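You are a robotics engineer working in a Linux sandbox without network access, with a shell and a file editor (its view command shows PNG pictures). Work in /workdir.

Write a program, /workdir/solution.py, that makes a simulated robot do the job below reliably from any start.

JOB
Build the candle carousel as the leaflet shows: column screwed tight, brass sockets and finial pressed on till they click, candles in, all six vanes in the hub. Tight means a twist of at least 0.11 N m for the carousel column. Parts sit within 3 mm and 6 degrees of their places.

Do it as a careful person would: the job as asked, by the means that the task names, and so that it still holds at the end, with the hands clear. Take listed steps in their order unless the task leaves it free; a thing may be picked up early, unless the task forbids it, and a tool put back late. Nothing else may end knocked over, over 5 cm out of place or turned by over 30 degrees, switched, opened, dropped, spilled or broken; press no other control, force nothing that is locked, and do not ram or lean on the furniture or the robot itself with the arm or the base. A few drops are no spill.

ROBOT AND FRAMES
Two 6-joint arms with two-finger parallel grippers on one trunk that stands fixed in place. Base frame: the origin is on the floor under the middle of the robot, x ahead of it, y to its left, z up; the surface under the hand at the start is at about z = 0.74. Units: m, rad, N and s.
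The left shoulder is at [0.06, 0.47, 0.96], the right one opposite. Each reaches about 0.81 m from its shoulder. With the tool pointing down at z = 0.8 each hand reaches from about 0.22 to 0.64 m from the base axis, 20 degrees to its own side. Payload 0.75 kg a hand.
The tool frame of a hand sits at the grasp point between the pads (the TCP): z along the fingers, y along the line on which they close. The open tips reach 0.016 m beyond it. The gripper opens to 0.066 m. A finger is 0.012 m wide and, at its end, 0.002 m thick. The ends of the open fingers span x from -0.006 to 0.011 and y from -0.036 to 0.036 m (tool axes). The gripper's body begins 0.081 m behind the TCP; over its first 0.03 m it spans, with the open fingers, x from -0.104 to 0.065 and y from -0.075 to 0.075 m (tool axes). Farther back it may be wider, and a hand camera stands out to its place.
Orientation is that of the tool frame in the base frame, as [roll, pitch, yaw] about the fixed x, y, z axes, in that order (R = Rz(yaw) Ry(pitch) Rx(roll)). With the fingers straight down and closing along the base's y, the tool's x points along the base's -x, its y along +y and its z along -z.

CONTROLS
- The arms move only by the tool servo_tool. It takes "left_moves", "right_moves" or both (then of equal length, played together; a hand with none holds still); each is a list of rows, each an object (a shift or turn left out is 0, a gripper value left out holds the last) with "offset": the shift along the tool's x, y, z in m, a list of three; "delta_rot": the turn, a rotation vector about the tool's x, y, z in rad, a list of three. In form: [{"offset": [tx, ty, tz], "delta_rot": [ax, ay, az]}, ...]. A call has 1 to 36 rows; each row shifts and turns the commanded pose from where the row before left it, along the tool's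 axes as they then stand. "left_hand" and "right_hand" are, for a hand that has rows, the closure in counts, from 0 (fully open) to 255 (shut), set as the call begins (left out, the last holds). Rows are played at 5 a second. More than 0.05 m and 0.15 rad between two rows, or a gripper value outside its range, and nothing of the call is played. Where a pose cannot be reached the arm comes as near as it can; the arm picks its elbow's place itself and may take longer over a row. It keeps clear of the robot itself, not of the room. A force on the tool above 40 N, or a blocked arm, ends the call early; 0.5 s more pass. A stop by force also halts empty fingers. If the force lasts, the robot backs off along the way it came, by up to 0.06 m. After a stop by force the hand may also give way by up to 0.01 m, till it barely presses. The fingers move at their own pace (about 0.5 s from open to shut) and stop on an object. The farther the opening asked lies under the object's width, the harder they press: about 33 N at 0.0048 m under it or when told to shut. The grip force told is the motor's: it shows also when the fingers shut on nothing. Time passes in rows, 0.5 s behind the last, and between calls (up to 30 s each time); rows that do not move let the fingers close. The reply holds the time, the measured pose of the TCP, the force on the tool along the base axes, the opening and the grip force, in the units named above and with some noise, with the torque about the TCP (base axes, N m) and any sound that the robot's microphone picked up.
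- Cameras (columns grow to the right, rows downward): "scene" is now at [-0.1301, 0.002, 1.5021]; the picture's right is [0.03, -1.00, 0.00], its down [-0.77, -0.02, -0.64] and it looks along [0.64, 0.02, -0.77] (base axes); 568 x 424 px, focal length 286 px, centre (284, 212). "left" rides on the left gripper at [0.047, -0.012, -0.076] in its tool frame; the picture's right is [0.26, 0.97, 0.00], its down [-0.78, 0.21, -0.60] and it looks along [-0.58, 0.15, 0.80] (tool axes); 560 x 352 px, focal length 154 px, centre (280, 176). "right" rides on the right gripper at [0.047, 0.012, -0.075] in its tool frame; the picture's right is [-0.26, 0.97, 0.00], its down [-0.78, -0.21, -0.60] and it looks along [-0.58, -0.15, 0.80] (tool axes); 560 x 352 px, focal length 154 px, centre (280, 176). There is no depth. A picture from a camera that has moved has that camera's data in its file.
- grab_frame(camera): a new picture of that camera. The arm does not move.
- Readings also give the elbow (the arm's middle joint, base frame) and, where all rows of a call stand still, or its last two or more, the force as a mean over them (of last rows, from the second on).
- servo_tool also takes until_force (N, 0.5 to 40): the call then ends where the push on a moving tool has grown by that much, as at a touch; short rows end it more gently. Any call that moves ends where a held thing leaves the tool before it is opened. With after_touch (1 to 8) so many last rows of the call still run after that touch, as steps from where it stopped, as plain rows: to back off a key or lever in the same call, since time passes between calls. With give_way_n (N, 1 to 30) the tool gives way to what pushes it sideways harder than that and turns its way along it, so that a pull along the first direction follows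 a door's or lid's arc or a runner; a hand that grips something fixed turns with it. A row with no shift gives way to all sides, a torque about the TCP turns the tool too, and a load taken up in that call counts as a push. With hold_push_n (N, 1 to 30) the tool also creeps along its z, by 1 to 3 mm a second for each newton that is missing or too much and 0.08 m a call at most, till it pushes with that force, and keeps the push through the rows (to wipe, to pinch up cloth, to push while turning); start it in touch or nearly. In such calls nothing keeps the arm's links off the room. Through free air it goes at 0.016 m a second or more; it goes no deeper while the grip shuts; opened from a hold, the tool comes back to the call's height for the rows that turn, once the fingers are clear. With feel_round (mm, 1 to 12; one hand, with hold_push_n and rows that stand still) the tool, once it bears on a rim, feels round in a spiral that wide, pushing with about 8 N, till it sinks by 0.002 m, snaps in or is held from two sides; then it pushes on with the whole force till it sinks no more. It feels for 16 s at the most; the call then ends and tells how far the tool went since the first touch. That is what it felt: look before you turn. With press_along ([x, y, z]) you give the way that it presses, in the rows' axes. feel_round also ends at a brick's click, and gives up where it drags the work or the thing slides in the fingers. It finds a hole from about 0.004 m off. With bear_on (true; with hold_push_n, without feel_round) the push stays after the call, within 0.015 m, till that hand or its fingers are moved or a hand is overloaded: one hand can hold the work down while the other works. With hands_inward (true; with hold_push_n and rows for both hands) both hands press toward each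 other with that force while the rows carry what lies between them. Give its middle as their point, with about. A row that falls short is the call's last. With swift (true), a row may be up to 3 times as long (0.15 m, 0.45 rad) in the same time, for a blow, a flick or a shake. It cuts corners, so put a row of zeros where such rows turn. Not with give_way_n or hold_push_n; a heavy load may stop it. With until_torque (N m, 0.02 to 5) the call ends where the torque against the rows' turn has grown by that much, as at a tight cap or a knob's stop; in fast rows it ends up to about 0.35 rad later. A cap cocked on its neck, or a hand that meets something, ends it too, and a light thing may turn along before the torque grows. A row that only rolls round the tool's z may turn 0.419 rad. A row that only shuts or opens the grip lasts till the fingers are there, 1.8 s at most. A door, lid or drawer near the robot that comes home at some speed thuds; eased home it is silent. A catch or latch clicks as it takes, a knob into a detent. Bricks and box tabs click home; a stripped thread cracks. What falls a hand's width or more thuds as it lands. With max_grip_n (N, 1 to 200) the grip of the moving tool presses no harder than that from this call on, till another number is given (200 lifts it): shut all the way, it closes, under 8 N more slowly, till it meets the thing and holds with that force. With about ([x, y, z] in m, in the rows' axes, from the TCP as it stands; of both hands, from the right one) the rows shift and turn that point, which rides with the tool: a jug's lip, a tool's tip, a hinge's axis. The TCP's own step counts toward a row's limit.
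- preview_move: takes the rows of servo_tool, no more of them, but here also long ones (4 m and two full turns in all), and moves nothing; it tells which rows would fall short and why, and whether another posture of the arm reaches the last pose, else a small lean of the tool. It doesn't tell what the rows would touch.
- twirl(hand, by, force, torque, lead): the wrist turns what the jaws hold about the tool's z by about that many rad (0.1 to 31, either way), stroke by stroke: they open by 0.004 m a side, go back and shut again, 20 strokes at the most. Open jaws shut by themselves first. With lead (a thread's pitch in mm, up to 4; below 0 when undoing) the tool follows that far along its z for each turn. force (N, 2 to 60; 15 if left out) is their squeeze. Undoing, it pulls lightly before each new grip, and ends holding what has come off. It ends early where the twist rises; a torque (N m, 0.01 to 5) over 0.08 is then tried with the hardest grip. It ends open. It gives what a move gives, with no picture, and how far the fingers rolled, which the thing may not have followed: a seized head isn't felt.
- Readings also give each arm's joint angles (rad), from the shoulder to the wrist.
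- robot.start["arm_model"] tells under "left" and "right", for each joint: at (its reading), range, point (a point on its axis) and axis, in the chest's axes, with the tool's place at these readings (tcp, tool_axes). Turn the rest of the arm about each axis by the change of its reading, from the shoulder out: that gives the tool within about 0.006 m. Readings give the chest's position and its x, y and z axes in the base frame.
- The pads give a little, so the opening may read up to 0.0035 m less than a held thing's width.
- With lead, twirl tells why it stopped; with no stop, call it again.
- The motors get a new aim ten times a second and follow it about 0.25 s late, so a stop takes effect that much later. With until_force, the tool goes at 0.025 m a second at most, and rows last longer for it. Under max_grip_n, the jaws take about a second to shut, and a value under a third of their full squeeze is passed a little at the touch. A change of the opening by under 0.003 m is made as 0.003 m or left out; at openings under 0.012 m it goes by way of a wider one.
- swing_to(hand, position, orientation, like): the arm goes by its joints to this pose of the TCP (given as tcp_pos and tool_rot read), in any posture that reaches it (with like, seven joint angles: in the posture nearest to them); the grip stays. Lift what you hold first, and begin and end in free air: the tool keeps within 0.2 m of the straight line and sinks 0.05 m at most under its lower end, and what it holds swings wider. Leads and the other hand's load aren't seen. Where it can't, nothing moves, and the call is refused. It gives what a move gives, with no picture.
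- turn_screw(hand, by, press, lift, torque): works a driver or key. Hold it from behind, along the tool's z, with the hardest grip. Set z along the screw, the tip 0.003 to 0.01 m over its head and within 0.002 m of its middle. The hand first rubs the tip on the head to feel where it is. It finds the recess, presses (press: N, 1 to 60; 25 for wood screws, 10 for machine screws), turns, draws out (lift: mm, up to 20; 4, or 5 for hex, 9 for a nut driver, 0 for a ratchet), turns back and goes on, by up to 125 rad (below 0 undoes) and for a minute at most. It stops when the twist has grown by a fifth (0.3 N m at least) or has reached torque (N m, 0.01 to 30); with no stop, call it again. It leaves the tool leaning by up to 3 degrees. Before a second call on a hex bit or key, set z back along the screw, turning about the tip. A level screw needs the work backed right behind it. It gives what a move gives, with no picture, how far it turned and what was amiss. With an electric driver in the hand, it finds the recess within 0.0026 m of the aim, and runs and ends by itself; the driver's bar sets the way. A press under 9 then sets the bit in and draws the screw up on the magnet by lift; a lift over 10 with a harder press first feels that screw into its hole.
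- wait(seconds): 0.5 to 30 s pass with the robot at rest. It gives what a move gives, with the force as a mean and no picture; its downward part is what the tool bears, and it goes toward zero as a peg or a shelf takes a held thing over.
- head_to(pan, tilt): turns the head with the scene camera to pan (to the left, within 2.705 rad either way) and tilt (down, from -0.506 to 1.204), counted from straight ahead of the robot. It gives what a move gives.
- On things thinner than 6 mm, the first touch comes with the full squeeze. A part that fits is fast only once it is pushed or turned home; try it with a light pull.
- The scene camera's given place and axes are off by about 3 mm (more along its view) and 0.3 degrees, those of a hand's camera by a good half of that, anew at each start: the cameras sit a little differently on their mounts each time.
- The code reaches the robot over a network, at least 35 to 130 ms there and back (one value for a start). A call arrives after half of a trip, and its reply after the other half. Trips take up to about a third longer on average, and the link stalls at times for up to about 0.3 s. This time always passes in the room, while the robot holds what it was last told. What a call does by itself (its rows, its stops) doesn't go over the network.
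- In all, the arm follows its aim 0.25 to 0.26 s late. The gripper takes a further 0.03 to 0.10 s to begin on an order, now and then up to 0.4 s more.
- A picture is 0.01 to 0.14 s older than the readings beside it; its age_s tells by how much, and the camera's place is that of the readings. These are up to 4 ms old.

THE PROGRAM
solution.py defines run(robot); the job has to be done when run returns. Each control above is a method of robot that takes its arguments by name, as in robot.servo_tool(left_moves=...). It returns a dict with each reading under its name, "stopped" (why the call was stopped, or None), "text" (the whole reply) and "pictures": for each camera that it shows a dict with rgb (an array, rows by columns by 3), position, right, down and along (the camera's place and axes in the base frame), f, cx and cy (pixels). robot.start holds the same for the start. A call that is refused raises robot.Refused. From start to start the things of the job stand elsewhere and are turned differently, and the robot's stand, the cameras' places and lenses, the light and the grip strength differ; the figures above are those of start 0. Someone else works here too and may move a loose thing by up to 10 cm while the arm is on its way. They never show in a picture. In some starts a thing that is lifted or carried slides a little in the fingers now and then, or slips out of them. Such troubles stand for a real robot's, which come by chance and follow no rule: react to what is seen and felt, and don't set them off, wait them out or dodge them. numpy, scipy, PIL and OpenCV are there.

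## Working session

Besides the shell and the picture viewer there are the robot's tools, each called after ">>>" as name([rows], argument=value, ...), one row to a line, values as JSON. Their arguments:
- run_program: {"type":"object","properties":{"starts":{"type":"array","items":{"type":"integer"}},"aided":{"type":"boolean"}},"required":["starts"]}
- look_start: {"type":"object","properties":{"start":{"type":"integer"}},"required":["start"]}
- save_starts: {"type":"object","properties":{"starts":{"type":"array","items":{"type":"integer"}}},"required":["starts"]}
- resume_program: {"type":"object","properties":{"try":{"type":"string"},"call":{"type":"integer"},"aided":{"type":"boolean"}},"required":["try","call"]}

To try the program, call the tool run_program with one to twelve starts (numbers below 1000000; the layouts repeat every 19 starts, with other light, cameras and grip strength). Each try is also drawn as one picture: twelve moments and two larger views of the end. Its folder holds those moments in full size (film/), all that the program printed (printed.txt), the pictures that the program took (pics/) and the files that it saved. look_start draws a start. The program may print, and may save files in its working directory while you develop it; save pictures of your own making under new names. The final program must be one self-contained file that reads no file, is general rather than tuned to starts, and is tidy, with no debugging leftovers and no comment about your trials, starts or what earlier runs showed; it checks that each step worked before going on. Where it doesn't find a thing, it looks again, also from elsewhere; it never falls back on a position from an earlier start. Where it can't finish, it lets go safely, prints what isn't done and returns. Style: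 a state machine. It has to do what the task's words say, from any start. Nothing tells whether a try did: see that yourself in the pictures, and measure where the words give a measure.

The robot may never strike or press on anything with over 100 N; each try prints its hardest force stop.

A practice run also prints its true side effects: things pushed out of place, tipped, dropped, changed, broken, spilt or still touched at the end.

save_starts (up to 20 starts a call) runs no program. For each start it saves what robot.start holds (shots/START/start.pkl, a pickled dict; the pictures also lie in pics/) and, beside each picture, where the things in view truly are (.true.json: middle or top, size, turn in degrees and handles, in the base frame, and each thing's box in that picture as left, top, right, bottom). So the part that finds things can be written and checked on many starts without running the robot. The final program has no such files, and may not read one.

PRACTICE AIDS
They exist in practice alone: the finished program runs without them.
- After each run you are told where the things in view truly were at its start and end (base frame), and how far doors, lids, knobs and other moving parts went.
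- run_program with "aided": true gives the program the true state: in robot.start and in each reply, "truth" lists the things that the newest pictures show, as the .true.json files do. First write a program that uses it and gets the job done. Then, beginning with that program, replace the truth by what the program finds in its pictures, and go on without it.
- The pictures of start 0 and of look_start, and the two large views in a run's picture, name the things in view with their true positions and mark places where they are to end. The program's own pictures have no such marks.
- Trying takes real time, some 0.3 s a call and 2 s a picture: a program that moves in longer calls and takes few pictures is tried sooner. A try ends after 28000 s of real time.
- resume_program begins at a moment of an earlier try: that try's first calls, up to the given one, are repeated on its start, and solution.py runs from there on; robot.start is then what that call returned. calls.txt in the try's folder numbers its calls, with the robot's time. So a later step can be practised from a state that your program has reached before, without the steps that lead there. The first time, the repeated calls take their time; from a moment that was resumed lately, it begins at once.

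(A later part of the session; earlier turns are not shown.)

```bash
cd /workdir/dev; cat ma_bench.py m5_parts.py
```

```text
# ------------------------------------------------------ the things in view

FAMILIES = (('hub',), ('candle',), ('vane',), ('column',), ('socket', 'finial'))
UPRIGHT = (0.004, 0.004, 0.001, 0.003, 0.003, 0.1)


class Bench:
    """What is known of the things on the table, and the looking that keeps it so."""

    def __init__(self, body, rng):
        self.body, self.rng, self.palette = body, rng, Palette()
        self.mat, self.fixtures, self.loose = None, [], []
        self.parts = carousel(np.eye(4))
        self.foot, self.built, self.begun = self.parts[0], self.parts[:1], set()

    def things(self, without=None):
        return [thing for thing in self.fixtures + self.built + self.loose if thing is not without]

    def space(self, without=None):
        return Space(self.body.gripper, self.mat, self.things(without))

    def around(self, thing, riders=()):
        """The shapes and poses of the other things near one."""
        return [(other.shape, other.T) for other in self.things(thing) if other not in riders
                and other.shape.depth_outside(apply(inv(other.T), thing.middle)) < thing.shape.radius + 0.1]

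    def free_slots(self):
        return [part for part in self.parts if part not in self.built]

    def missing(self):
        """The kinds of the parts whose whereabouts are not known."""
        kinds = collections.Counter(part.kind for part in self.parts)
        kinds.subtract(thing.kind for thing in self.built + self.loose)
        return list(kinds.elements())

    def look_over(self, space, centre, half, count):
        """Pictures by both hands of a stretch of the table, given in the mat's frame."""
        low, high = np.maximum(centre - half, (-0.21, -0.48)), np.minimum(centre + half, (0.26, 0.58))
        spots = box(*(np.arange(a, b + 0.001, 0.03) for a, b in zip(low, high)), (0,))
        views = []
        for arm in sorted(self.body.arms.values(), key=lambda arm: arm is not self.body.busy):
            own = spots[spots[:, 1] * arm.chain.side < 0.12]
            if len(own) > 0.3 * len(spots):
                postures = lookouts(arm, space, apply(self.mat.T, own), count, self.rng, self.mat.T[2, 3] + 0.12)
                views += self.body.look_from(arm, postures, space)
        return views

    def survey(self):
        """Find the mat, calibrate the arms on pictures of it, and find what stands and lies there."""
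        body, level = self.body, TABLE_HEIGHT + MAT_THICKNESS
        scene = View('scene', body.robot.grab_frame(camera='scene')['pictures']['scene'])
        mat = self.mat = Thing('mat', self.find_mat(scene, level))
        pixels = np.stack(np.meshgrid(*map(np.arange, scene.near.shape[::-1])), -1)
        scene.near[apply(inv(mat.T), scene.on_level(pixels, TABLE_HEIGHT))[..., 0] < -0.23] = 0
        racks = Thing('racks', np.eye(4), mat)
        self.fixtures = [racks, Thing('other kit', np.eye(4), mat), Thing('trunk', np.eye(4))]
        likely = [Thing('leaflet', shift(0.16, y, -MAT_THICKNESS), mat) for y in (-0.15, 0.15)] \
            + [Thing('candle', T, mat) for T in RACK_PLACES['candle']]
        views = self.look_over(Space(body.gripper, mat, self.fixtures + likely), np.zeros(2), 1.0, 14)
        body.rig.calibrate([scene] + views)
        mat.place = levelled(refine(mat.shape, mat.T, views, reach=(12, 9, 7, 5, 4, 3, 2), spread=(0.02, 0.05)).T, level)
        self.palette.balance([scene] + views, mat.T)
        self.find_foot(views)
        polish(body.rig, [scene] + views, [[mat, racks], [self.foot]])
        for arm in body.arms.values():
            arm.goal = arm.q
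        guess = mat.T @ shift(0.23, 0, -MAT_THICKNESS)
        fit = find_level(self.palette, [scene] + views, SHAPES['leaflet'], guess, (0.1, 0.35), 0.3, self.rng)
        self.fixtures.append(Thing('leaflet', fit.T))
        self.search(views, np.zeros(2), 1.0)

    def find_mat(self, scene, level):
        """The mat's pose. Its colour is taken from one stretch ahead of the robot after another."""
        fits = []
        for x, y in ((0.44, 0.0), (0.52, 0.1), (0.48, -0.12)):
            T = shift(x, y, level)
            for reach in ((0.15, 0.3), (0.06, 0.15)):
                self.palette.balance([scene], T)
                T = find_level(self.palette, [scene], SHAPES['mat'], T, reach, 0.15, self.rng).T
            fits.append(self.fit_mat(T, [scene], (3, 2, 1.5)))
        return max(fits, key=lambda fit: fit.score).T

    @staticmethod
    def fit_mat(T, views, reach):
        return refine(SHAPES['mat'], T, views, (), [(SHAPES['racks'], np.eye(4))], reach, (0.02, 0.02, 1e-4, 1e-4, 1e-4, 0.05))

    def find_foot(self, views):
        fit = find_level(self.palette, views, self.foot.shape, self.mat.T, (0.2, 0.35), 0, self.rng)
        T = turn_to_pins(self.palette, views, fit.T)
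        self.foot.place = levelled(alike(T, self.foot.T, 4), self.mat.T[2, 3])

    def searcher(self, views, centre, half, without=None):
        low, high = np.maximum(centre - half, (-0.24, -0.6)), np.minimum(centre + half, (0.29, 0.58))
        corners = apply(self.mat.T, box(*zip(low, high), (-0.009, 0.051)))
        return Search(self.palette, views, self.mat, self.things(without), corners.min(0), corners.max(0), self.rng)

    def search(self, views, centre, half):
        """Look for the missing parts within a stretch of the table."""
        search = self.searcher(views, centre, half)
        for family in FAMILIES:
            kinds = [kind for kind in self.missing() if kind in family]
            if kinds:
                seeds = [(kinds[0], self.mat.T @ T) for T in RACK_PLACES.get(kinds[0], ())]
                fits = search.find(kinds, seeds)
                for fit in fits:
                    self.enter(Thing(fit.kind, fit.T))
                log('found', [(fit.kind, round(fit.worth, 2)) for fit in fits], 'of', len(kinds))  #dev

    def enter(self, thing):
        """List a part that has been found: as built if it stands in a slot, else as loose."""
        slot = next((slot for slot in self.parts if slot.kind == thing.kind and norm(slot.middle - thing.middle) < 0.007
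                     and angle_between(slot.T[:3, 2], thing.T[:3, 2]) < 0.3), None)
        if slot is None:
            self.loose.append(thing)
        while slot and slot not in self.built:
            self.built.append(slot)
            slot = slot.host

    def seek(self, place, half, count):
        """Take new pictures around a place, and look in them for the missing parts."""
        centre = apply(inv(self.mat.T), place)[:2]
        views = self.look_over(self.space(), centre, half, count)
        self.refit_mat(views)
        self.search(views, centre, half + 0.05)

    def refit_mat(self, views):
        """Follow the mat, with all that lies on it, if it has been shifted."""
        fit = self.fit_mat(self.mat.T, views, (16, 12, 9, 6, 4, 3, 2, 1.5))
        if fit.score < 0.45:
            far = find_level(self.palette, views, self.mat.shape, self.mat.T, (0.08, 0.08), 0.15, self.rng)
            fit = max(fit, self.fit_mat(far.T, views, (9, 6, 4, 3, 2, 1.5)), key=lambda other: other.score + 0.04 * (other is fit))
        log('mat', round(fit.score, 2), round(fit.seen), change(self.mat.T, fit.T, self.foot.shape))  #dev
        T = levelled(fit.T, self.mat.T[2, 3])
        if fit.score > 0.33 and norm(apply(T, self.mat.shape.corners) - apply(self.mat.T, self.mat.shape.corners)).max() > 0.004:
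            for thing in self.loose + [self.foot]:
                if np.all(abs(apply(inv(self.mat.T), thing.middle)[:2]) < MAT_HALF):
                    thing.place = T @ inv(self.mat.T) @ thing.T
            self.mat.place = T

    def refit(self, thing, views):
        """Bring a loose part's pose up to date from close pictures; false if they do not show it there."""
        if thing is self.foot:
            return self.refit_built(thing, views)
        search = self.searcher(views, apply(inv(self.mat.T), thing.middle)[:2], thing.shape.radius + 0.035, thing)
        fits = [search.fit(thing.kind, thing.T[None], ())]
        if fits[0].worth < 1.3 or thing.shape.radius < 0.03:
            fits += [search.fit(thing.kind, search.guesses(thing.shape, cells, [1000, 700, 500, 500]))
                     for cells in itertools.islice(search.leads(thing.shape), 1)]
        fit = max(fits, key=lambda fit: fit.worth + 0.02 * (fit is fits[0]))
        log('refit', thing.kind, [round(f.worth, 2) for f in fits], change(thing.T, fit.T, thing.shape))  #dev
        note('refit', views, [(thing.shape, fit.T)])  #dev
        if fit.worth > 0.9:
            thing.place = alike(fit.T, thing.T, thing.shape.order)
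        return fit.worth > 0.9

    def fit_built(self, part, views, guesses=None):
        """The best fit for a part of the carousel from some guesses; by default, from where it should be."""
        sockets = [other for other in self.built if other.host is part and other.kind == 'socket']
        others, riders = self.around(part, sockets), [(socket.shape, socket.place) for socket in sockets]
        return max((refine(part.shape, T, views, others, riders, (5, 4, 3, 2, 1.5, 1.2), UPRIGHT)
                    for T in ([part.T] if guesses is None else guesses)), key=lambda fit: fit.score * min(fit.seen, 60))

    def shows(self, slot, views):
        """Whether pictures show a part in a slot. Where they leave doubt, what was thought before holds."""
        fit = self.fit_built(slot, views)
        log('audit', slot.kind, slot in self.built, round(fit.score, 2), round(fit.seen), change(slot.T, fit.T, slot.shape), truth(slot))  #dev
        if slot in self.built:
            return fit.score > 0.27 or fit.seen < 30
        return fit.score > 0.42 and fit.seen > 30 and norm(fit.T[:3, 3] - slot.T[:3, 3]) < 0.004

    def refit_built(self, part, views):
        """Bring the carousel's pose up to date from close pictures of one of its parts.
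        False if they do not show the part, or if it may have turned from one slot to the next."""
        self.foot.place = levelled(self.foot.T, self.mat.T[2, 3])
        guesses = part.T @ turn(2, {'hub': np.linspace(-0.45, 0.45, 7), 'foot': [0, -0.1, 0.1]}.get(part.kind, [0]))
        fit = self.fit_built(part, views, guesses)
        if fit.score < 0.5:
            fit = self.fit_built(part, views, [fit.T, *np.vstack(shift(ring(0.006, 0, 6))[:, None] @ guesses)])
        log('built', part.kind, round(fit.score, 2), round(fit.seen), change(part.T, fit.T, part.shape), truth(Thing(part.kind, fit.T)))  #dev
        note('built', views, [(part.shape, fit.T)])  #dev
        if fit.score < 0.35 or fit.seen < 15:
            return False
        spin = spin_toward(part.T, fit.T) if part.shape.order else 0.0
        self.foot.place = shift(fit.T[:3, 3] - part.T[:3, 3]) @ self.foot.T
        part.place = part.place @ turn(2, spin)
        return abs(spin) < 0.3 or not any(other.host is part for other in self.built)

    def follow_spin(self, hub, view):
        """Bring the hub's turn up to date from one close picture."""
        fit = self.fit_built(hub, [view], hub.T @ turn(2, [0, -0.1, 0.1]))
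        log('spin', round(fit.score, 2), round(fit.seen), change(hub.T, fit.T, hub.shape), truth(Thing('hub', fit.T)))  #dev
        if fit.score > 0.4 and fit.seen > 20:
            hub.place = hub.place @ turn(2, spin_toward(hub.T, fit.T))

    def align(self, slot, views):
        """Turn the hub so that slots like this one line up with a vane that is seen on it."""
        host = slot.host
        axis = [(part.shape, part.T) for part in self.built if part.kind in ('column', 'hub')]
        fit = max((refine(slot.shape, T, views, axis, reach=(6, 4, 2.5, 1.5), spread=UPRIGHT)
                   for T in host.T @ turn(2, np.arange(48) * np.pi / 24) @ slot.place), key=lambda fit: fit.score * min(fit.seen, 60))
        seen, due = (np.arctan2(*apply(inv(host.T) @ T, slot.shape.middle)[1::-1]) for T in (fit.T, slot.T))
        log('align', slot.kind, round(fit.score, 2), round(fit.seen), deg(wrap(seen - due, 2 * np.pi / host.shape.order)))  #dev
        if fit.score > 0.38:
            host.place = host.place @ turn(2, wrap(seen - due, 2 * np.pi / host.shape.order))

    def refind_carousel(self):
        """Look for the carousel anew, with the turn of its foot and its hub, and see what is on it."""
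        space, centre = self.space(), self.foot.middle
        arm = self.body.busy or min(self.body.arms.values(), key=lambda arm: norm(arm.chain.shoulder - centre))
        targets = np.vstack([centre + ring(0.1, 0, 8)] + [part.middle for part in self.built])
        self.audit(self.body.look_from(arm, lookouts(arm, space, targets, 6, self.rng, centre[2] + 0.1, 0.028), space))

    def audit(self, views):
        self.refit_mat(views)
        before = self.foot.T
        self.find_foot(views)
        fit = self.fit_built(self.foot, views, [before, *self.foot.T @ turn(2, np.linspace(-0.27, 0.27, 7))])
        self.foot.place = levelled(fit.T, self.mat.T[2, 3])
        log('built', 'foot', round(fit.score, 2), round(fit.seen), change(before, fit.T, self.foot.shape), truth(self.foot))  #dev
        self.begun |= {part.kind for part in self.built + self.free_slots()[:1]}
        slots = [slot for slot in self.parts[1:] if slot.kind in self.begun]
        for slot in {slot.kind: slot for slot in slots}.values():
            if slot.kind == 'hub':
                self.refit_built(slot, views)
            elif slot.kind == 'vane':
                self.align(slot, views)
        there = [self.foot]
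        for slot in reversed(slots):
            if slot in there or self.shows(slot, views):
                there += [slot, slot.host]
        self.built = [part for part in self.parts if part in there]
        note('audit', views, [(part.shape, part.T) for part in self.built])  #dev

# ------------------------------------------------------------------- parts

def vane_blade():
    outline = [(36.3, 7.6), (92.5, 18.7), (99.3, 15.85), (103.7, 9.35)]
    flat = np.array([(x, side * y, z) for x, y in outline for side in (-1, 1) for z in (-1.45, 1.45)])
    return apply(shift(0, 0, 5.9) @ turn(0, np.radians(28.5)), flat)


TABLE_HEIGHT, MAT_THICKNESS, MAT_HALF = 0.74, 0.010, np.array([0.16, 0.39])
FOOT_HEIGHT, FOOT_RADIUS = 0.018, 0.081
PIN_PLACES = [pose((0.062 * np.cos(a), 0.062 * np.sin(a), FOOT_HEIGHT)) for a in np.pi / 4 + np.arange(4) * np.pi / 2]
VANE_PLACES = [turn(2, a) @ shift(0.01635, 0, 0.02) for a in np.arange(6) * np.pi / 3]
DROOP = turn(1, np.radians(3))
RACK_PLACES = {'vane': [shift(x, y, 0.0145) @ DROOP for x in (-0.135, 0.02) for y in (0.17, 0.245, 0.32)],
               'candle': [shift(x, -0.33, 0.0) for x in (-0.105, -0.035, 0.035, 0.105)]}
SLOTS = {'column': ('foot', [shift(0, 0, FOOT_HEIGHT)]), 'socket': ('foot', PIN_PLACES), 'candle': ('socket', [shift(0, 0, 0.0103)]),
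         'hub': ('column', [shift(0, 0, 0.14)]), 'vane': ('hub', [T @ DROOP for T in VANE_PLACES]),
         'finial': ('column', [shift(0, 0, 0.170)])}
VANE_SWEEP = lathe(*itertools.product((0.092, 0.107, 0.122), (0.01, 0.032)), count=160)
SQUARE = np.array([[1, 1, 0], [-1, 1, 0], [-1, -1, 0], [1, -1, 0]])

SHAPES = {
    'foot': Shape([('dark', lathe((85, 0), (85, 13.6), (80.8, 18), count=72)),
                   ('brass', lathe((3.9, 18), (3.9, 28.5), (2.8, 29.7), count=12))]
                  + [('brass', lathe((2.8, 18), (3.0, 23), (2.0, 24.2), count=12, centre=1000 * T[:2, 3]))
                     for T in PIN_PLACES], spacing=2.5, order=4),
    'column': Shape([('wood', lathe((15, 0), (15, 14), (11, 20))), ('wood', lathe((11, 20), (11, 95))),
                     ('wood', lathe((11, 95), (13.7, 102), (9, 110))), ('wood', lathe((9, 110), (9, 138))),
                     ('brass', lathe((8, 138), (8, 140))), (None, lathe((2.25, 140), (2.25, 179), (1, 180.3), count=12))],
                    [(ring(4, 0, 16), -EZ)], 2.0),
    'socket': Shape([('brass', lathe((9, 0), (9, 8))), ('brass', lathe((9, 7), (15, 9.3), (15, 10.3))),
                     ('brass', lathe((9.85, 10.3), (9.85, 24.9)))],
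                    [(ring(6.8, 24.9), EZ), (ring(3.1, 0, 16), -EZ)], 1.0),
    'candle': Shape([('red', lathe((6.5, 0), (6.5, 61), (1.8, 71), count=24)), (None, lathe((0.9, 71), (0.9, 79), count=6))]),
    'hub': Shape([('dark', lathe((27.55, 0), (27.55, 20), count=6, phase=np.pi / 6))],
                 [(apply(T, SQUARE * 0.0039) * 1000, EZ) for T in VANE_PLACES] + [(ring(2.2, 20, 16), EZ)], 1.2, order=6),
    'vane': Shape([('cream', vane_blade()), ('wood', box((-4.4, 39.7), (-4.9, 4.9), (0, 11.5))),
                   ('wood', box((-4, 4), (-4, 4), (-13, 0)))], order=1),
    'finial': Shape([('brass', lathe((7.6, 0), (7.6, 15.3), (6.15, 19), (2.35, 24), (0.4, 26)))],
                    [(ring(3.2, 0, 16), -EZ)], 1.0),
    'mat': Shape([('green', box((-160, 160), (-390, 390), (-10, 0)))], spacing=8),
    'racks': Shape([('wood', box((x - 12.5, x + 12.5), (157.5, 332.5), (0, 14))) for x in (-135, 20)]
                   + [('wood', box((-125, 125), (-349, -311), (0, 16))), ('wood', lathe((3, 0), (3, 10), count=8, centre=(108, -151)))],
                   spacing=2.5),
    'leaflet': Shape([('cream', slabs((1.5, (0, 150), (-210, 210)), (261, (150,), (-210, 210))))], spacing=6),
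    'other kit': Shape([(None, box((72, 300), (430, 750), (-10, 0))), (None, box((130, 300), (445, 750), (0, 130)))], spacing=7),
    'trunk': Shape([(None, box((145, 175), (-700, 700), (760, 840)))], spacing=10),
}


class Thing:
    """A part or fixture, loose at a pose or riding at a place on its host."""

    def __init__(self, kind, place, host=None):
        self.kind, self.shape, self.place, self.host = kind, SHAPES[kind], place, host

    @property
    def T(self):
        return self.place if self.host is None else self.host.T @ self.place

    @property
    def middle(self):
        return apply(self.T, self.shape.middle)


def carousel(T):
    """The finished carousel on a foot at T, in the order of building."""
    parts = [Thing('foot', T)]
    for kind, (host_kind, places) in SLOTS.items():
        parts += [Thing(kind, place, host) for host in parts if host.kind == host_kind for place in places]
    return parts


def heights(mat, points):
    """How high points lie over the table, or over the mat at its pose."""
    local = apply(inv(mat), points)
    return local[..., 2] + MAT_THICKNESS * ((abs(local[..., 0]) > MAT_HALF[0]) | (abs(local[..., 1]) > MAT_HALF[1]))


class Space:
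    """The room around the things, as they stand at one moment."""

    def __init__(self, gripper, mat, things):
        self.gripper, self.mat = gripper, mat.T
        points = [apply(mat.T, mat.shape.points)] + [apply(t.T, t.shape.skin) for t in things if t is not mat]
        points += [apply(hub.T, VANE_SWEEP) for hub in {t.host for t in things if t.kind == 'vane' and t.host}]
        self.points = np.vstack(points).astype(np.float32)
        self.tall = self.points[self.points[:, 2] > self.mat[2, 3] + 0.06]

    def part_gap(self, shape, T):
        near = self.points[norm(self.points - apply(T, shape.middle).astype(np.float32)) < shape.radius + 0.03]
        return shape.field(apply(inv(T), near)).min(initial=0.03)

    def gaps(self, chain, postures, opening, load=None):
        """The least clearance of the arm, and of a load (shape, pose in the tool), at each posture."""
        outline = np.vstack(self.gripper.fingers(opening))
        for elbow, wrist, tool in zip(*chain.frames(postures)):
            local = (self.points - tool[:3, 3].astype(np.float32)) @ tool[:3, :3].astype(np.float32)
            local = local[(abs(local[:, 0] + 0.02) < 0.13) & (abs(local[:, 1]) < 0.11) & (abs(local[:, 2] + 0.1) < 0.16)]
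            local[:, 1] *= chain.side
            hand = np.minimum(self.gripper.finger_gap(local, opening), self.gripper.body(local))
            link = wrist[:3, 3] - elbow[:3, 3]
            along = np.clip((self.tall - elbow[:3, 3]) @ link / (link @ link), 0, 1)
            gap = min((hand + 0.035 * np.minimum(local[:, 2], 0)).min(initial=0.03),
                      norm(self.tall - elbow[:3, 3] - along[:, None] * link).min(initial=1) - Gripper.FOREARM - 0.01,
                      heights(self.mat, apply(tool, outline)).min() + 0.002,
                      heights(self.mat, apply(tool, self.gripper.bulk)).min() - 0.004)
            if load is not None:
                shape, T = load[0], tool @ load[1]
                gap = min(gap, self.part_gap(shape, T), heights(self.mat, apply(T, shape.corners)).min())
            yield gap
```

```bash
cd /workdir/dev; cat m9_plan.py; cat hooks.py; cat sol.sh build.sh
```

```text
# ---------------------------------------------------------------- planning

class Handling:
    """How one kind of part is held, lifted and set down. Lengths are given in mm, angles in degrees.

    holds: (pose between the pads in the part's frame, width, cost for mounting)
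    rests: (direction that points down, cost) for setting it down between two grips
    steepest, dread: the most that the hand may lean for mounting, and the cost of that lean
    """

    def __init__(self, holds, depth, steepest, rise, rests=(), squeeze=200, room=14, pace=1.0, dread=1.0):
        self.holds, self.depth, self.steepest, self.dread, self.rests = holds, depth / 1000, steepest, dread, rests
        self.rise, self.squeeze, self.room, self.pace = rise / 1000, squeeze, room / 1000, pace


def at(x, z, roll=0, yaw=0):
    return turn(2, np.radians(yaw)) @ shift(x / 1000, 0, z / 1000) @ turn(0, np.radians(roll))


def tipped(degrees):
    return np.array([np.sin(np.radians(degrees)), 0, -np.cos(np.radians(degrees))])


HANDLING = {
    'foot': Handling([(at(0, 25, yaw=yaw), 8, 0) for yaw in range(0, 90, 15)], 4, 50, 24, pace=0.25),
    'column': Handling([(at(0, 45), 22, 0), (at(0, 70), 22, 0.4), (at(0, 124), 18, 1.5)], 7, 90, 30,
                       [(tipped(91.2), 0.5), (-EZ, 1.5)]),
    'socket': Handling([(at(0, 20), 19.7, 0), (at(0, 2.5), 18, np.inf)], 4, 10, 25,
                       [(-EZ, 0), (tipped(57.2), 0.5), (tipped(109.4), 0.5)]),
    'candle': Handling([(at(0, 34), 13, 0), (at(0, 50), 13, 0.3)], 5, 30, 30, [(-EZ, 0.5), (tipped(90), 1)],
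                       squeeze=15, dread=16),
    'hub': Handling([(at(0, 12, yaw=90), 47.7, 0)], 4, 40, 55, [(-EZ, 0), (EX, 2)], room=18),
    'vane': Handling([(at(14, 5.5), 9.8, 0), (at(25, 5.5), 9.8, 0.7), (at(25, 5.75, roll=90), 11.5, 4), (at(0, -8, yaw=90), 8, np.inf)],
                     4, 45, 45, [((0.17, 0.47, -0.87), 0), ((0.12, 0.74, -0.66), 1), ((-0.11, 0.99, -0.07), 2), ((-0.13, 0.96, 0.26), 3)]),
    'finial': Handling([(at(0, 9.5), 15.2, 0)], 4, 10, 40, [(-EZ, 0), (tipped(90), 1)]),
}


class Grips:
    """The tool poses for holding one kind of part, by class and by spin about the part's axis.
    The class stays the same while the part is held; the spin is free, as the part looks the same."""

    def __init__(self, gripper, kind):
        shape, handling = SHAPES[kind], HANDLING[kind]
        pitches = range(0, 181, 15) if shape.order != 1 else range(-170, 181, 10)
        pads, rows = shift(handling.depth * EZ - Gripper.TIP), []
        for (hold, width, cost), pitch, side in itertools.product(handling.holds, pitches, (0, 1)):
            G = hold @ hand_pose(np.zeros(3), 0, np.radians(pitch), np.pi * side) @ pads
            local = apply(inv(G), shape.skin)
            local[:, 1] = abs(local[:, 1])
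            if gripper.body(local).min() > 0.005 and gripper.finger_gap(local, width / 1000 + 0.003).min() > 0:
                steepness, in_sight = abs(pitch) / handling.steepest, apply(inv(G), -0.03 * EZ)[0] < 0.05
                mounting = cost + 0.1 * side + handling.dread * steepness ** 2
                rows.append((G, width / 1000, mounting if steepness <= 1 and in_sight else np.inf))
        poses, self.widths, self.mounting = map(np.array, zip(*rows))
        spins = shape.order or 24
        self.poses = turn(2, 2 * np.pi * np.arange(spins) / spins) @ poses[:, None]
        self.openings = np.minimum(self.widths + handling.room, Gripper.WIDEST)
        self.outlines = np.array([np.vstack([finger[:4] for finger in gripper.fingers(opening)] + [gripper.bulk])
                                  for opening in self.openings])


def turned_like(poses, T):
    return T is not None and np.sum(poses[..., :3, :3] * T[:3, :3], (-1, -2)) > 2.95


class Leg:
    """One carry: a hand takes a part with a grip and brings it to a pose, which may be its goal.
    With a rough grip the part may turn as the fingers close, so it is carried the way it lay."""

    def __init__(self, hand, grip, width, opening, cost, target=None, final=False):
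        self.hand, self.grip, self.width, self.opening, self.cost = hand, grip, width, opening, cost
        self.target, self.final, self.rough = target, final, target is None


class Planner:
    """Finds the cheapest chain of carries that brings a part to a goal, setting it down twice at most."""

    BACK, EXTRA_LEG = 0.04, 2.5

    def __init__(self, rig, gripper, rng):
        self.chains, self.gripper, self.rng = [rig.chain[hand] for hand in HANDS], gripper, rng
        self.grips = {kind: Grips(gripper, kind) for kind in HANDLING}

    def stops(self, kind, tools):
        """The poses that must be in reach with these: themselves, backed off, and lifted."""
        return np.array([tools, tools @ shift(0, 0, -self.BACK), shift(0, 0, HANDLING[kind].rise) @ tools])

    def reach_costs(self, kind, poses, mat):
        """How awkward each grip is for each hand, with the part at each pose."""
        grips = self.grips[kind]
        costs = np.full((len(poses), 2) + grips.poses.shape[:2], np.inf, np.float32)
        p, c, s = np.nonzero(np.einsum('pi,csi->pcs', poses[:, 2, :3], grips.poses[..., :3, 2]) < 0.1)
        tools = poses[p] @ grips.poses[c, s]
        margins = np.where(grips.outlines[0, :, 2] > 0, -0.0005, 0.005)
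        clear = np.all(heights(mat, apply(tools, grips.outlines[c])) > margins, 1)
        p, c, s, tools = p[clear], c[clear], s[clear], tools[clear]
        slant = 0.6 * (np.arccos(-tools[:, 2, 2].clip(-1, 1)) / 0.8) ** 2 + 2 * tools[:, 2, 1] ** 2
        for k, chain in enumerate(self.chains):
            costs[p, k, c, s] = strain(chain, chain.inverse(self.stops(kind, tools))).mean(0) + slant
        return costs

    def crowding(self, kind, space, chain, tool, width, opening):
        """The cost of the little room that the hand has on its way to and from a grip."""
        gap = np.inf
        for size, tools in ((opening, tool @ shift(0, 0, np.linspace(0, -self.BACK, 4))),
                            (width, shift(0, 0, np.array([0, 0.5, 1]) * HANDLING[kind].rise) @ tool)):
            for gap in itertools.accumulate(space.gaps(chain, chain.inverse(tools), size), min, initial=gap):
                if gap < 0.0009:
                    return np.inf
        return 0.002 / gap - 0.07

    def resting_places(self, kind, space, rests=None, most=700):
        """Poses on the mat with room around them, and their costs."""
        shape, n = SHAPES[kind], 12 * most
        downs, costs = map(np.array, zip(*(rests or HANDLING[kind].rests)))
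        choice = self.rng.integers(len(downs), size=n)
        poses = turn(2, self.rng.uniform(-np.pi, np.pi, n)) @ laid(unit(downs))[choice]
        spots = self.rng.uniform(-1, 1, (n, 2)) * MAT_HALF - apply(poses, shape.middle)[:, :2]
        poses = shift(*spots.T, -(poses[:, 2, :3] @ shape.corners.T).min(1)) @ poses
        outline = apply(poses, shape.skin[::len(shape.skin) // 25])[..., :2]
        gaps = cKDTree(apply(inv(space.mat), space.points)[:, :2]).query(outline, distance_upper_bound=0.08)[0].min(1)
        keep = np.flatnonzero((gaps > 0.018) & np.all(abs(outline) < MAT_HALF, (1, 2)))[:most]
        return space.mat @ poses[keep], costs[choice[keep]] + 0.02 / gaps[keep]

    def plan(self, thing, goal, here, there=None, favour=None):
        """The first carry toward a goal, or None. Given the room as it is going to be (`there`),
        the part is only set aside, to where it can be taken from then."""
        kind, T = thing.kind, thing.T
        if not thing.shape.order:
            T = T @ turn(2, np.arctan2(T[2, 1], T[2, 0]))
        poses, extra = np.array([T, goal]), np.zeros(0)
        costs = self.reach_costs(kind, poses, here.mat)
        costs[0] -= turned_like(T @ self.grips[kind].poses, favour)
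        checked = set()
        steps, cost = (None, np.inf) if there else self.cheapest(kind, poses, costs, extra, checked, here, here)
        if cost > self.EXTRA_LEG + 1.5 and HANDLING[kind].rests and np.isfinite(costs[0]).any():
            places, extra = self.resting_places(kind, there or here)
            poses = np.vstack([poses, places])
            costs = np.vstack([costs] + [self.reach_costs(kind, places[k:k + 10], here.mat) for k in range(0, len(places), 10)])
            steps, cost = self.cheapest(kind, poses, costs, extra + self.EXTRA_LEG, checked, here, there or here)
        if steps is None:
            return None
        grips, ((_, k, c, s), (p, _, _, spin)) = self.grips[kind], steps[:2]
        self.steps = steps, poses, costs  #dev
        grip = inv(thing.T) @ T @ grips.poses[c, s]
        return Leg(HANDS[k], grip, grips.widths[c], grips.openings[c], cost, poses[p] @ grips.poses[c, spin] @ inv(grip), p == 1)

    def cheapest(self, kind, poses, costs, extra, checked, here, there):
        """Steps (pose, hand, class, spin) from pose 0 to pose 1. Room is checked only for steps that look best."""
        grips, best, found = self.grips[kind], costs.min(-1), (None, np.inf)
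        for attempt in range(3000):
            holding, lying = [best[1] + grips.mounting], [np.full(len(extra), np.inf)]
            for _ in range(2):
                lying.append((best[2:] + holding[-1]).min((1, 2)) + extra)
                via = (best[2:] + lying[-1][:, None, None]).min(0, initial=np.inf)
                holding.append(np.minimum(holding[0], via))
            if there is not here:
                holding[2] = via
            cost = np.min(best[0] + holding[2])
            if cost + 0.01 * attempt >= found[1]:
                break
            steps, p = [], 0
            for level in (2, 1, 0):
                k, c = np.unravel_index(np.argmin(best[p] + holding[level]), best[p].shape)
                direct = grips.mounting[c] if level < 2 or there is here else np.inf
                after = int(np.argmin(best[:, k, c] + np.r_[np.inf, direct, lying[level]]))
                steps += [(n, k, c, costs[n, k, c].argmin()) for n in (p, after)]
                p = after
                if p == 1:
                    break
            for p, k, c, s in sorted(set(steps) - checked):
                if np.isfinite(cost):
                    checked.add((p, k, c, s))
                    more = self.crowding(kind, there if p else here, self.chains[k], poses[p] @ grips.poses[c, s],
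                                         grips.widths[c], grips.openings[c])
                    costs[p, k, c, s] += more
                    cost, best[p, k, c] = cost + more, costs[p, k, c].min()
            if cost < found[1]:
                found = steps, cost
        return found

    def rough_plan(self, thing, space, favour=None):
        """A carry for a part that lies where no proper grip reaches it, or None."""
        rng, n, best = self.rng, 12000, None
        holds, widths, _ = map(np.array, zip(*HANDLING[thing.kind].holds))
        surface = apply(thing.T, thing.shape.skin)
        for hand, chain in zip(HANDS, self.chains):
            choice, depths = rng.integers(len(holds), size=n), rng.uniform(0.001, 0.005, n)
            azimuths = np.arctan2(*(thing.middle - chain.shoulder)[1::-1]) + rng.normal(0, 0.8, n)
            tools = hand_pose((thing.T @ holds[choice])[:, :3, 3], azimuths, rng.uniform(0, 1, n), rng.uniform(-np.pi, np.pi, n))
            tools = tools @ shift(np.c_[rng.normal(0, 0.0015, (n, 2)), depths] - Gripper.TIP)
            openings = np.minimum(widths[choice] / 1000 + rng.uniform(0.006, 0.022, n), Gripper.WIDEST)
            skews = tools[:, :3, 1] @ thing.T[:3, 0 if thing.shape.order == 1 else 2]
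            costs = strain(chain, chain.inverse(self.stops(thing.kind, tools))).mean(0) + 8 * skews ** 2 + 0.005 / depths
            costs -= 2 * turned_like(tools, favour)
            for side in (-0.5, 0.5):
                costs[heights(space.mat, apply(tools @ shift(0, side * openings, 0), Gripper.TIP)) < 0] = np.inf
            for k in np.argsort(costs)[:2500]:
                if costs[k] < (best.cost if best else np.inf):
                    local = apply(shift(0, 0, np.arange(3) * 0.005) @ inv(tools[k]), surface)
                    gap, width = self.gripper.finger_gap(local, openings[k]).min(), widths[choice[k]] / 1000
                    if gap > 0.0015:
                        cost = costs[k] + 0.003 / gap + self.crowding(thing.kind, space, chain, tools[k], width, openings[k])
                        if cost < (best.cost if best else np.inf):
                            best = Leg(hand, inv(thing.T) @ tools[k], width, openings[k], cost)
        return best

    def target(self, kind, arm, leg, space, targets, costs=0.0):
        """The best of some poses for the part as the hand now holds it, or None."""
        tools = targets @ (inv(arm.load[1]) if arm.load else leg.grip)
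        costs = costs + strain(arm.chain, arm.chain.inverse(self.stops(kind, tools))).mean(0) + 2 * tools[:, 2, 2] + 2
        best, least = None, np.inf
        for k in np.argsort(costs)[:60]:
            if costs[k] < least:
                cost = costs[k] + self.crowding(kind, space, arm.chain, shift(0, 0, 0.002) @ tools[k], leg.width, leg.opening)
                best, least = (targets[k], cost) if cost < least else (best, least)
        return best

    def spot(self, thing, arm, leg, space):
        """A pose on the open mat, in easy reach, for a held part turned the way it lay; or None."""
        places, costs = self.resting_places(thing.kind, space, [(-thing.T[2, :3], 0)])
        far = np.maximum(norm((places[:, :3, 3] - arm.chain.shoulder)[:, :2]) - 0.46, 0)
        return self.target(thing.kind, arm, leg, space, places, 2 * costs + 15 * far)
"""dev hooks, injected into lib"""
import pickle, time, os, sys, io
import numpy as np, cv2
import lib
from lib import *
from sheet import sheet
exec(open('/workdir/dev/rec.py').read().replace("if extra: print(","if extra: log("))
class G: robot=None; f=None; t0=time.time(); quiet=False; stop=None; pics=True; echo=False; skip=()
def log(*a):
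    if G.f is None: G.f=open('log.txt','a')
    line=f"{getattr(G.robot,'n',0)} "+' '.join(str(x) for x in a).replace('np.float64','').replace('  ',' ').replace('[ ','[')
    G.f.write(line+'\n'); G.f.flush()
    if G.echo: print(line)
def change(A,B,shape):
    if not shape.order: B=alike(B,A,0)
    return f"d{mm(B[:3,3]-A[:3,3])} r{deg(rotvec(B@inv(A)))}"
def draw(view,items,scale=3,centre=None,size=60):
    c=view.project(apply(items[0][1],items[0][0].middle) if centre is None else centre)[0]
    M=np.array([[scale,0,scale*(size-c[0])],[0,scale,scale*(size-c[1])]],float)
    im=cv2.warpAffine(view.rgb,M,(int(2*size*scale),)*2,flags=cv2.INTER_CUBIC)
    for k,(sh,T) in list(enumerate(items))[::-1]:
        X,px,*_=seen_edges(sh,T,view,[],most=200)
        for p in px@M[:,:2].T+M[:,2]: cv2.circle(im,tuple(np.rint(p*16).astype(int)),8,[(0,255,255),(255,0,255),(0,255,0),(80,80,255)][k%4],-1,cv2.LINE_AA,4)
    return im
def note(tag,views,items):
    if not G.pics or not views: return
    os.makedirs('n',exist_ok=True); ims=[]
    for v in views[:4]:
        sh,T=items[0]; c=apply(T,sh.middle); size=float(np.clip(1.25*sh.radius*v.f/max(norm(c-v.eye),.03),40,170)); ims.append(draw(v,items,150/size,c,size))
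    sheet(ims,4 if len(ims)>3 else len(ims),f"n/{G.robot.n:04d}_{tag}.jpg")
def describe(B):
    if not B.leg: return 'NONE'
    if B.leg.rough: L=B.leg; W=B.part.T@L.grip; return f"ROUGH {L.hand} {L.cost:.1f} @{mm(apply(inv(B.bench.mat.T),B.part.middle)[:2])} open {mm(L.opening)} lean {deg(angle_between(W[:3,2],-EZ))} y {L.grip[:3,1].round(2)}"
    steps,poses,costs=B.planner.steps; g=B.planner.grips[B.part.kind]; o=[]
    for p,k,c,s in steps:
        W=poses[p]@g.poses[c,s]
        o.append(f"{'LR'[k]}{deg(angle_between(W[:3,2],-EZ)):.0f}"+('' if p==1 else f"@{mm(apply(inv(B.bench.mat.T),poses[p][:3,3])[:2]).round().astype(int)}t{deg(angle_between(poses[p][:3,2],EZ)):.0f}")+f"({costs[p,k,c,s]:.1f})")
    return f"{B.leg.cost:.1f} w{mm(B.leg.width)} "+' '.join(o)
class Pk(pickle.Pickler):
    def persistent_id(s,o):
        if isinstance(o,Shape): return ('shape',[k for k,v in SHAPES.items() if v is o][0])
        if o is G.robot and o is not None: return ('robot',)
        if isinstance(o,Gripper): return ('gripper',)
        if isinstance(o,Planner): return ('planner',)
def dump(B,state,path):
    keep=[(a.depths,) for a in B.body.arms.values()]
    for a in B.body.arms.values(): a.depths={}
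    for v in getattr(B,'views',[]): v.cache={}
    with open(path,'wb') as f: Pk(f).dump((B,state,G.robot.n))
    for a,k in zip(B.body.arms.values(),keep): a.depths=k[0]
def restore(path,robot):
    g=Gripper()
    class Un(pickle.Unpickler):
        def persistent_load(s,i): return SHAPES[i[1]] if i[0]=='shape' else {'robot':robot,'gripper':g,'planner':None}[i[0]]
    B,state,n=Un(open(path,'rb')).load(); [a.__dict__.setdefault('pace',1.0) for a in B.body.arms.values()]; B.planner=Planner(B.body.rig,g,B.rng); B.bench.__dict__.setdefault('begun',set()); B.__dict__.setdefault('doubt',False)
    if robot is not None: robot.n=n
    G.robot=robot
    return B,state
def checkpoint(B,state):
    name=state.__name__; log('==',name,B.part.kind if B.part else '',f'{time.time()-G.t0:.0f}s')
    if name in('choose','mount','screw','inspect','recover') and G.pics: os.makedirs('s',exist_ok=True); dump(B,name,f's/{G.robot.n:04d}_{name}.pkl')
    if name=='choose' and B.sited and int(os.getcwd().split('start')[-1].split('/')[0] if 'start' in os.getcwd() else -1) in G.skip:
        be=B.bench; be.parts=[p for p in be.parts if p.kind not in('socket','candle')]
    if G.stop and G.stop(B,name): raise Stop()
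class Stop(Exception): pass
def truth(thing):
    L=[t for t in getattr(G.robot,'truth',None) or [] if thing.kind in t['name'].split()[-1]]
    if not L: return ''
    t=min(L,key=lambda t:norm(np.array(t['centre'])-thing.middle))
    return f"TRUE d{mm(np.array(t['centre'])-thing.middle)} tilt {t['tilt']}/{deg(angle_between(thing.T[:3,2],EZ)):.0f}"+(f" yaw {t['yaw']:.0f}/{deg(np.arctan2(thing.T[1,0],thing.T[0,0])):.0f}" if thing.shape.order else '')
for k in ('truth','log','note','change','describe','checkpoint','mm','deg'): setattr(lib,k,globals()[k])
def start(robot,path=None,stop=None):
    G.robot=robot=Recorder(robot,1 if path else 0); G.stop=stop
    try:
        if path: B,state=restore('/workdir/runs/'+path,robot); B.run(getattr(B,state))
        else: Builder(robot).run()
    except Stop: print('stopped at',robot.n)
    print('calls',robot.n,f'{time.time()-G.t0:.0f}s cpu {time.process_time():.0f}s')
#!/bin/bash
# sol.sh [checkpoint|-] [max troubles] [stop expr]: installs a dev solution with a frozen copy of the library
cd /workdir/dev; ./mk.sh; python3 -c "import lib" || exit 1
P=None; [ -n "$1" ] && [ "$1" != "-" ] && P="'$1'"
cat > /workdir/solution.py <<EOT
import sys; sys.path.insert(0,'/workdir/dev')
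from hooks import *
count=[0]; G.skip=[$SKIP]
def stop(B,name):
    count[0]+=name in('recover','seek')
    return count[0]>${2:-3} or (${3:-False})
def run(robot): start(robot,$P,stop)
EOT
#!/bin/bash
# builds the self-contained program as /workdir/dev/final.py
cd /workdir/dev; ./mk.sh; grep -v '#dev$' lib.py > final.py; python3 -c "import final" && python3 -m pyflakes final.py 2>/dev/null; wc final.py; grep -nE "\b(log|note|checkpoint|truth|mm|deg)\(" final.py | grep -v "self.note\|def note"
```

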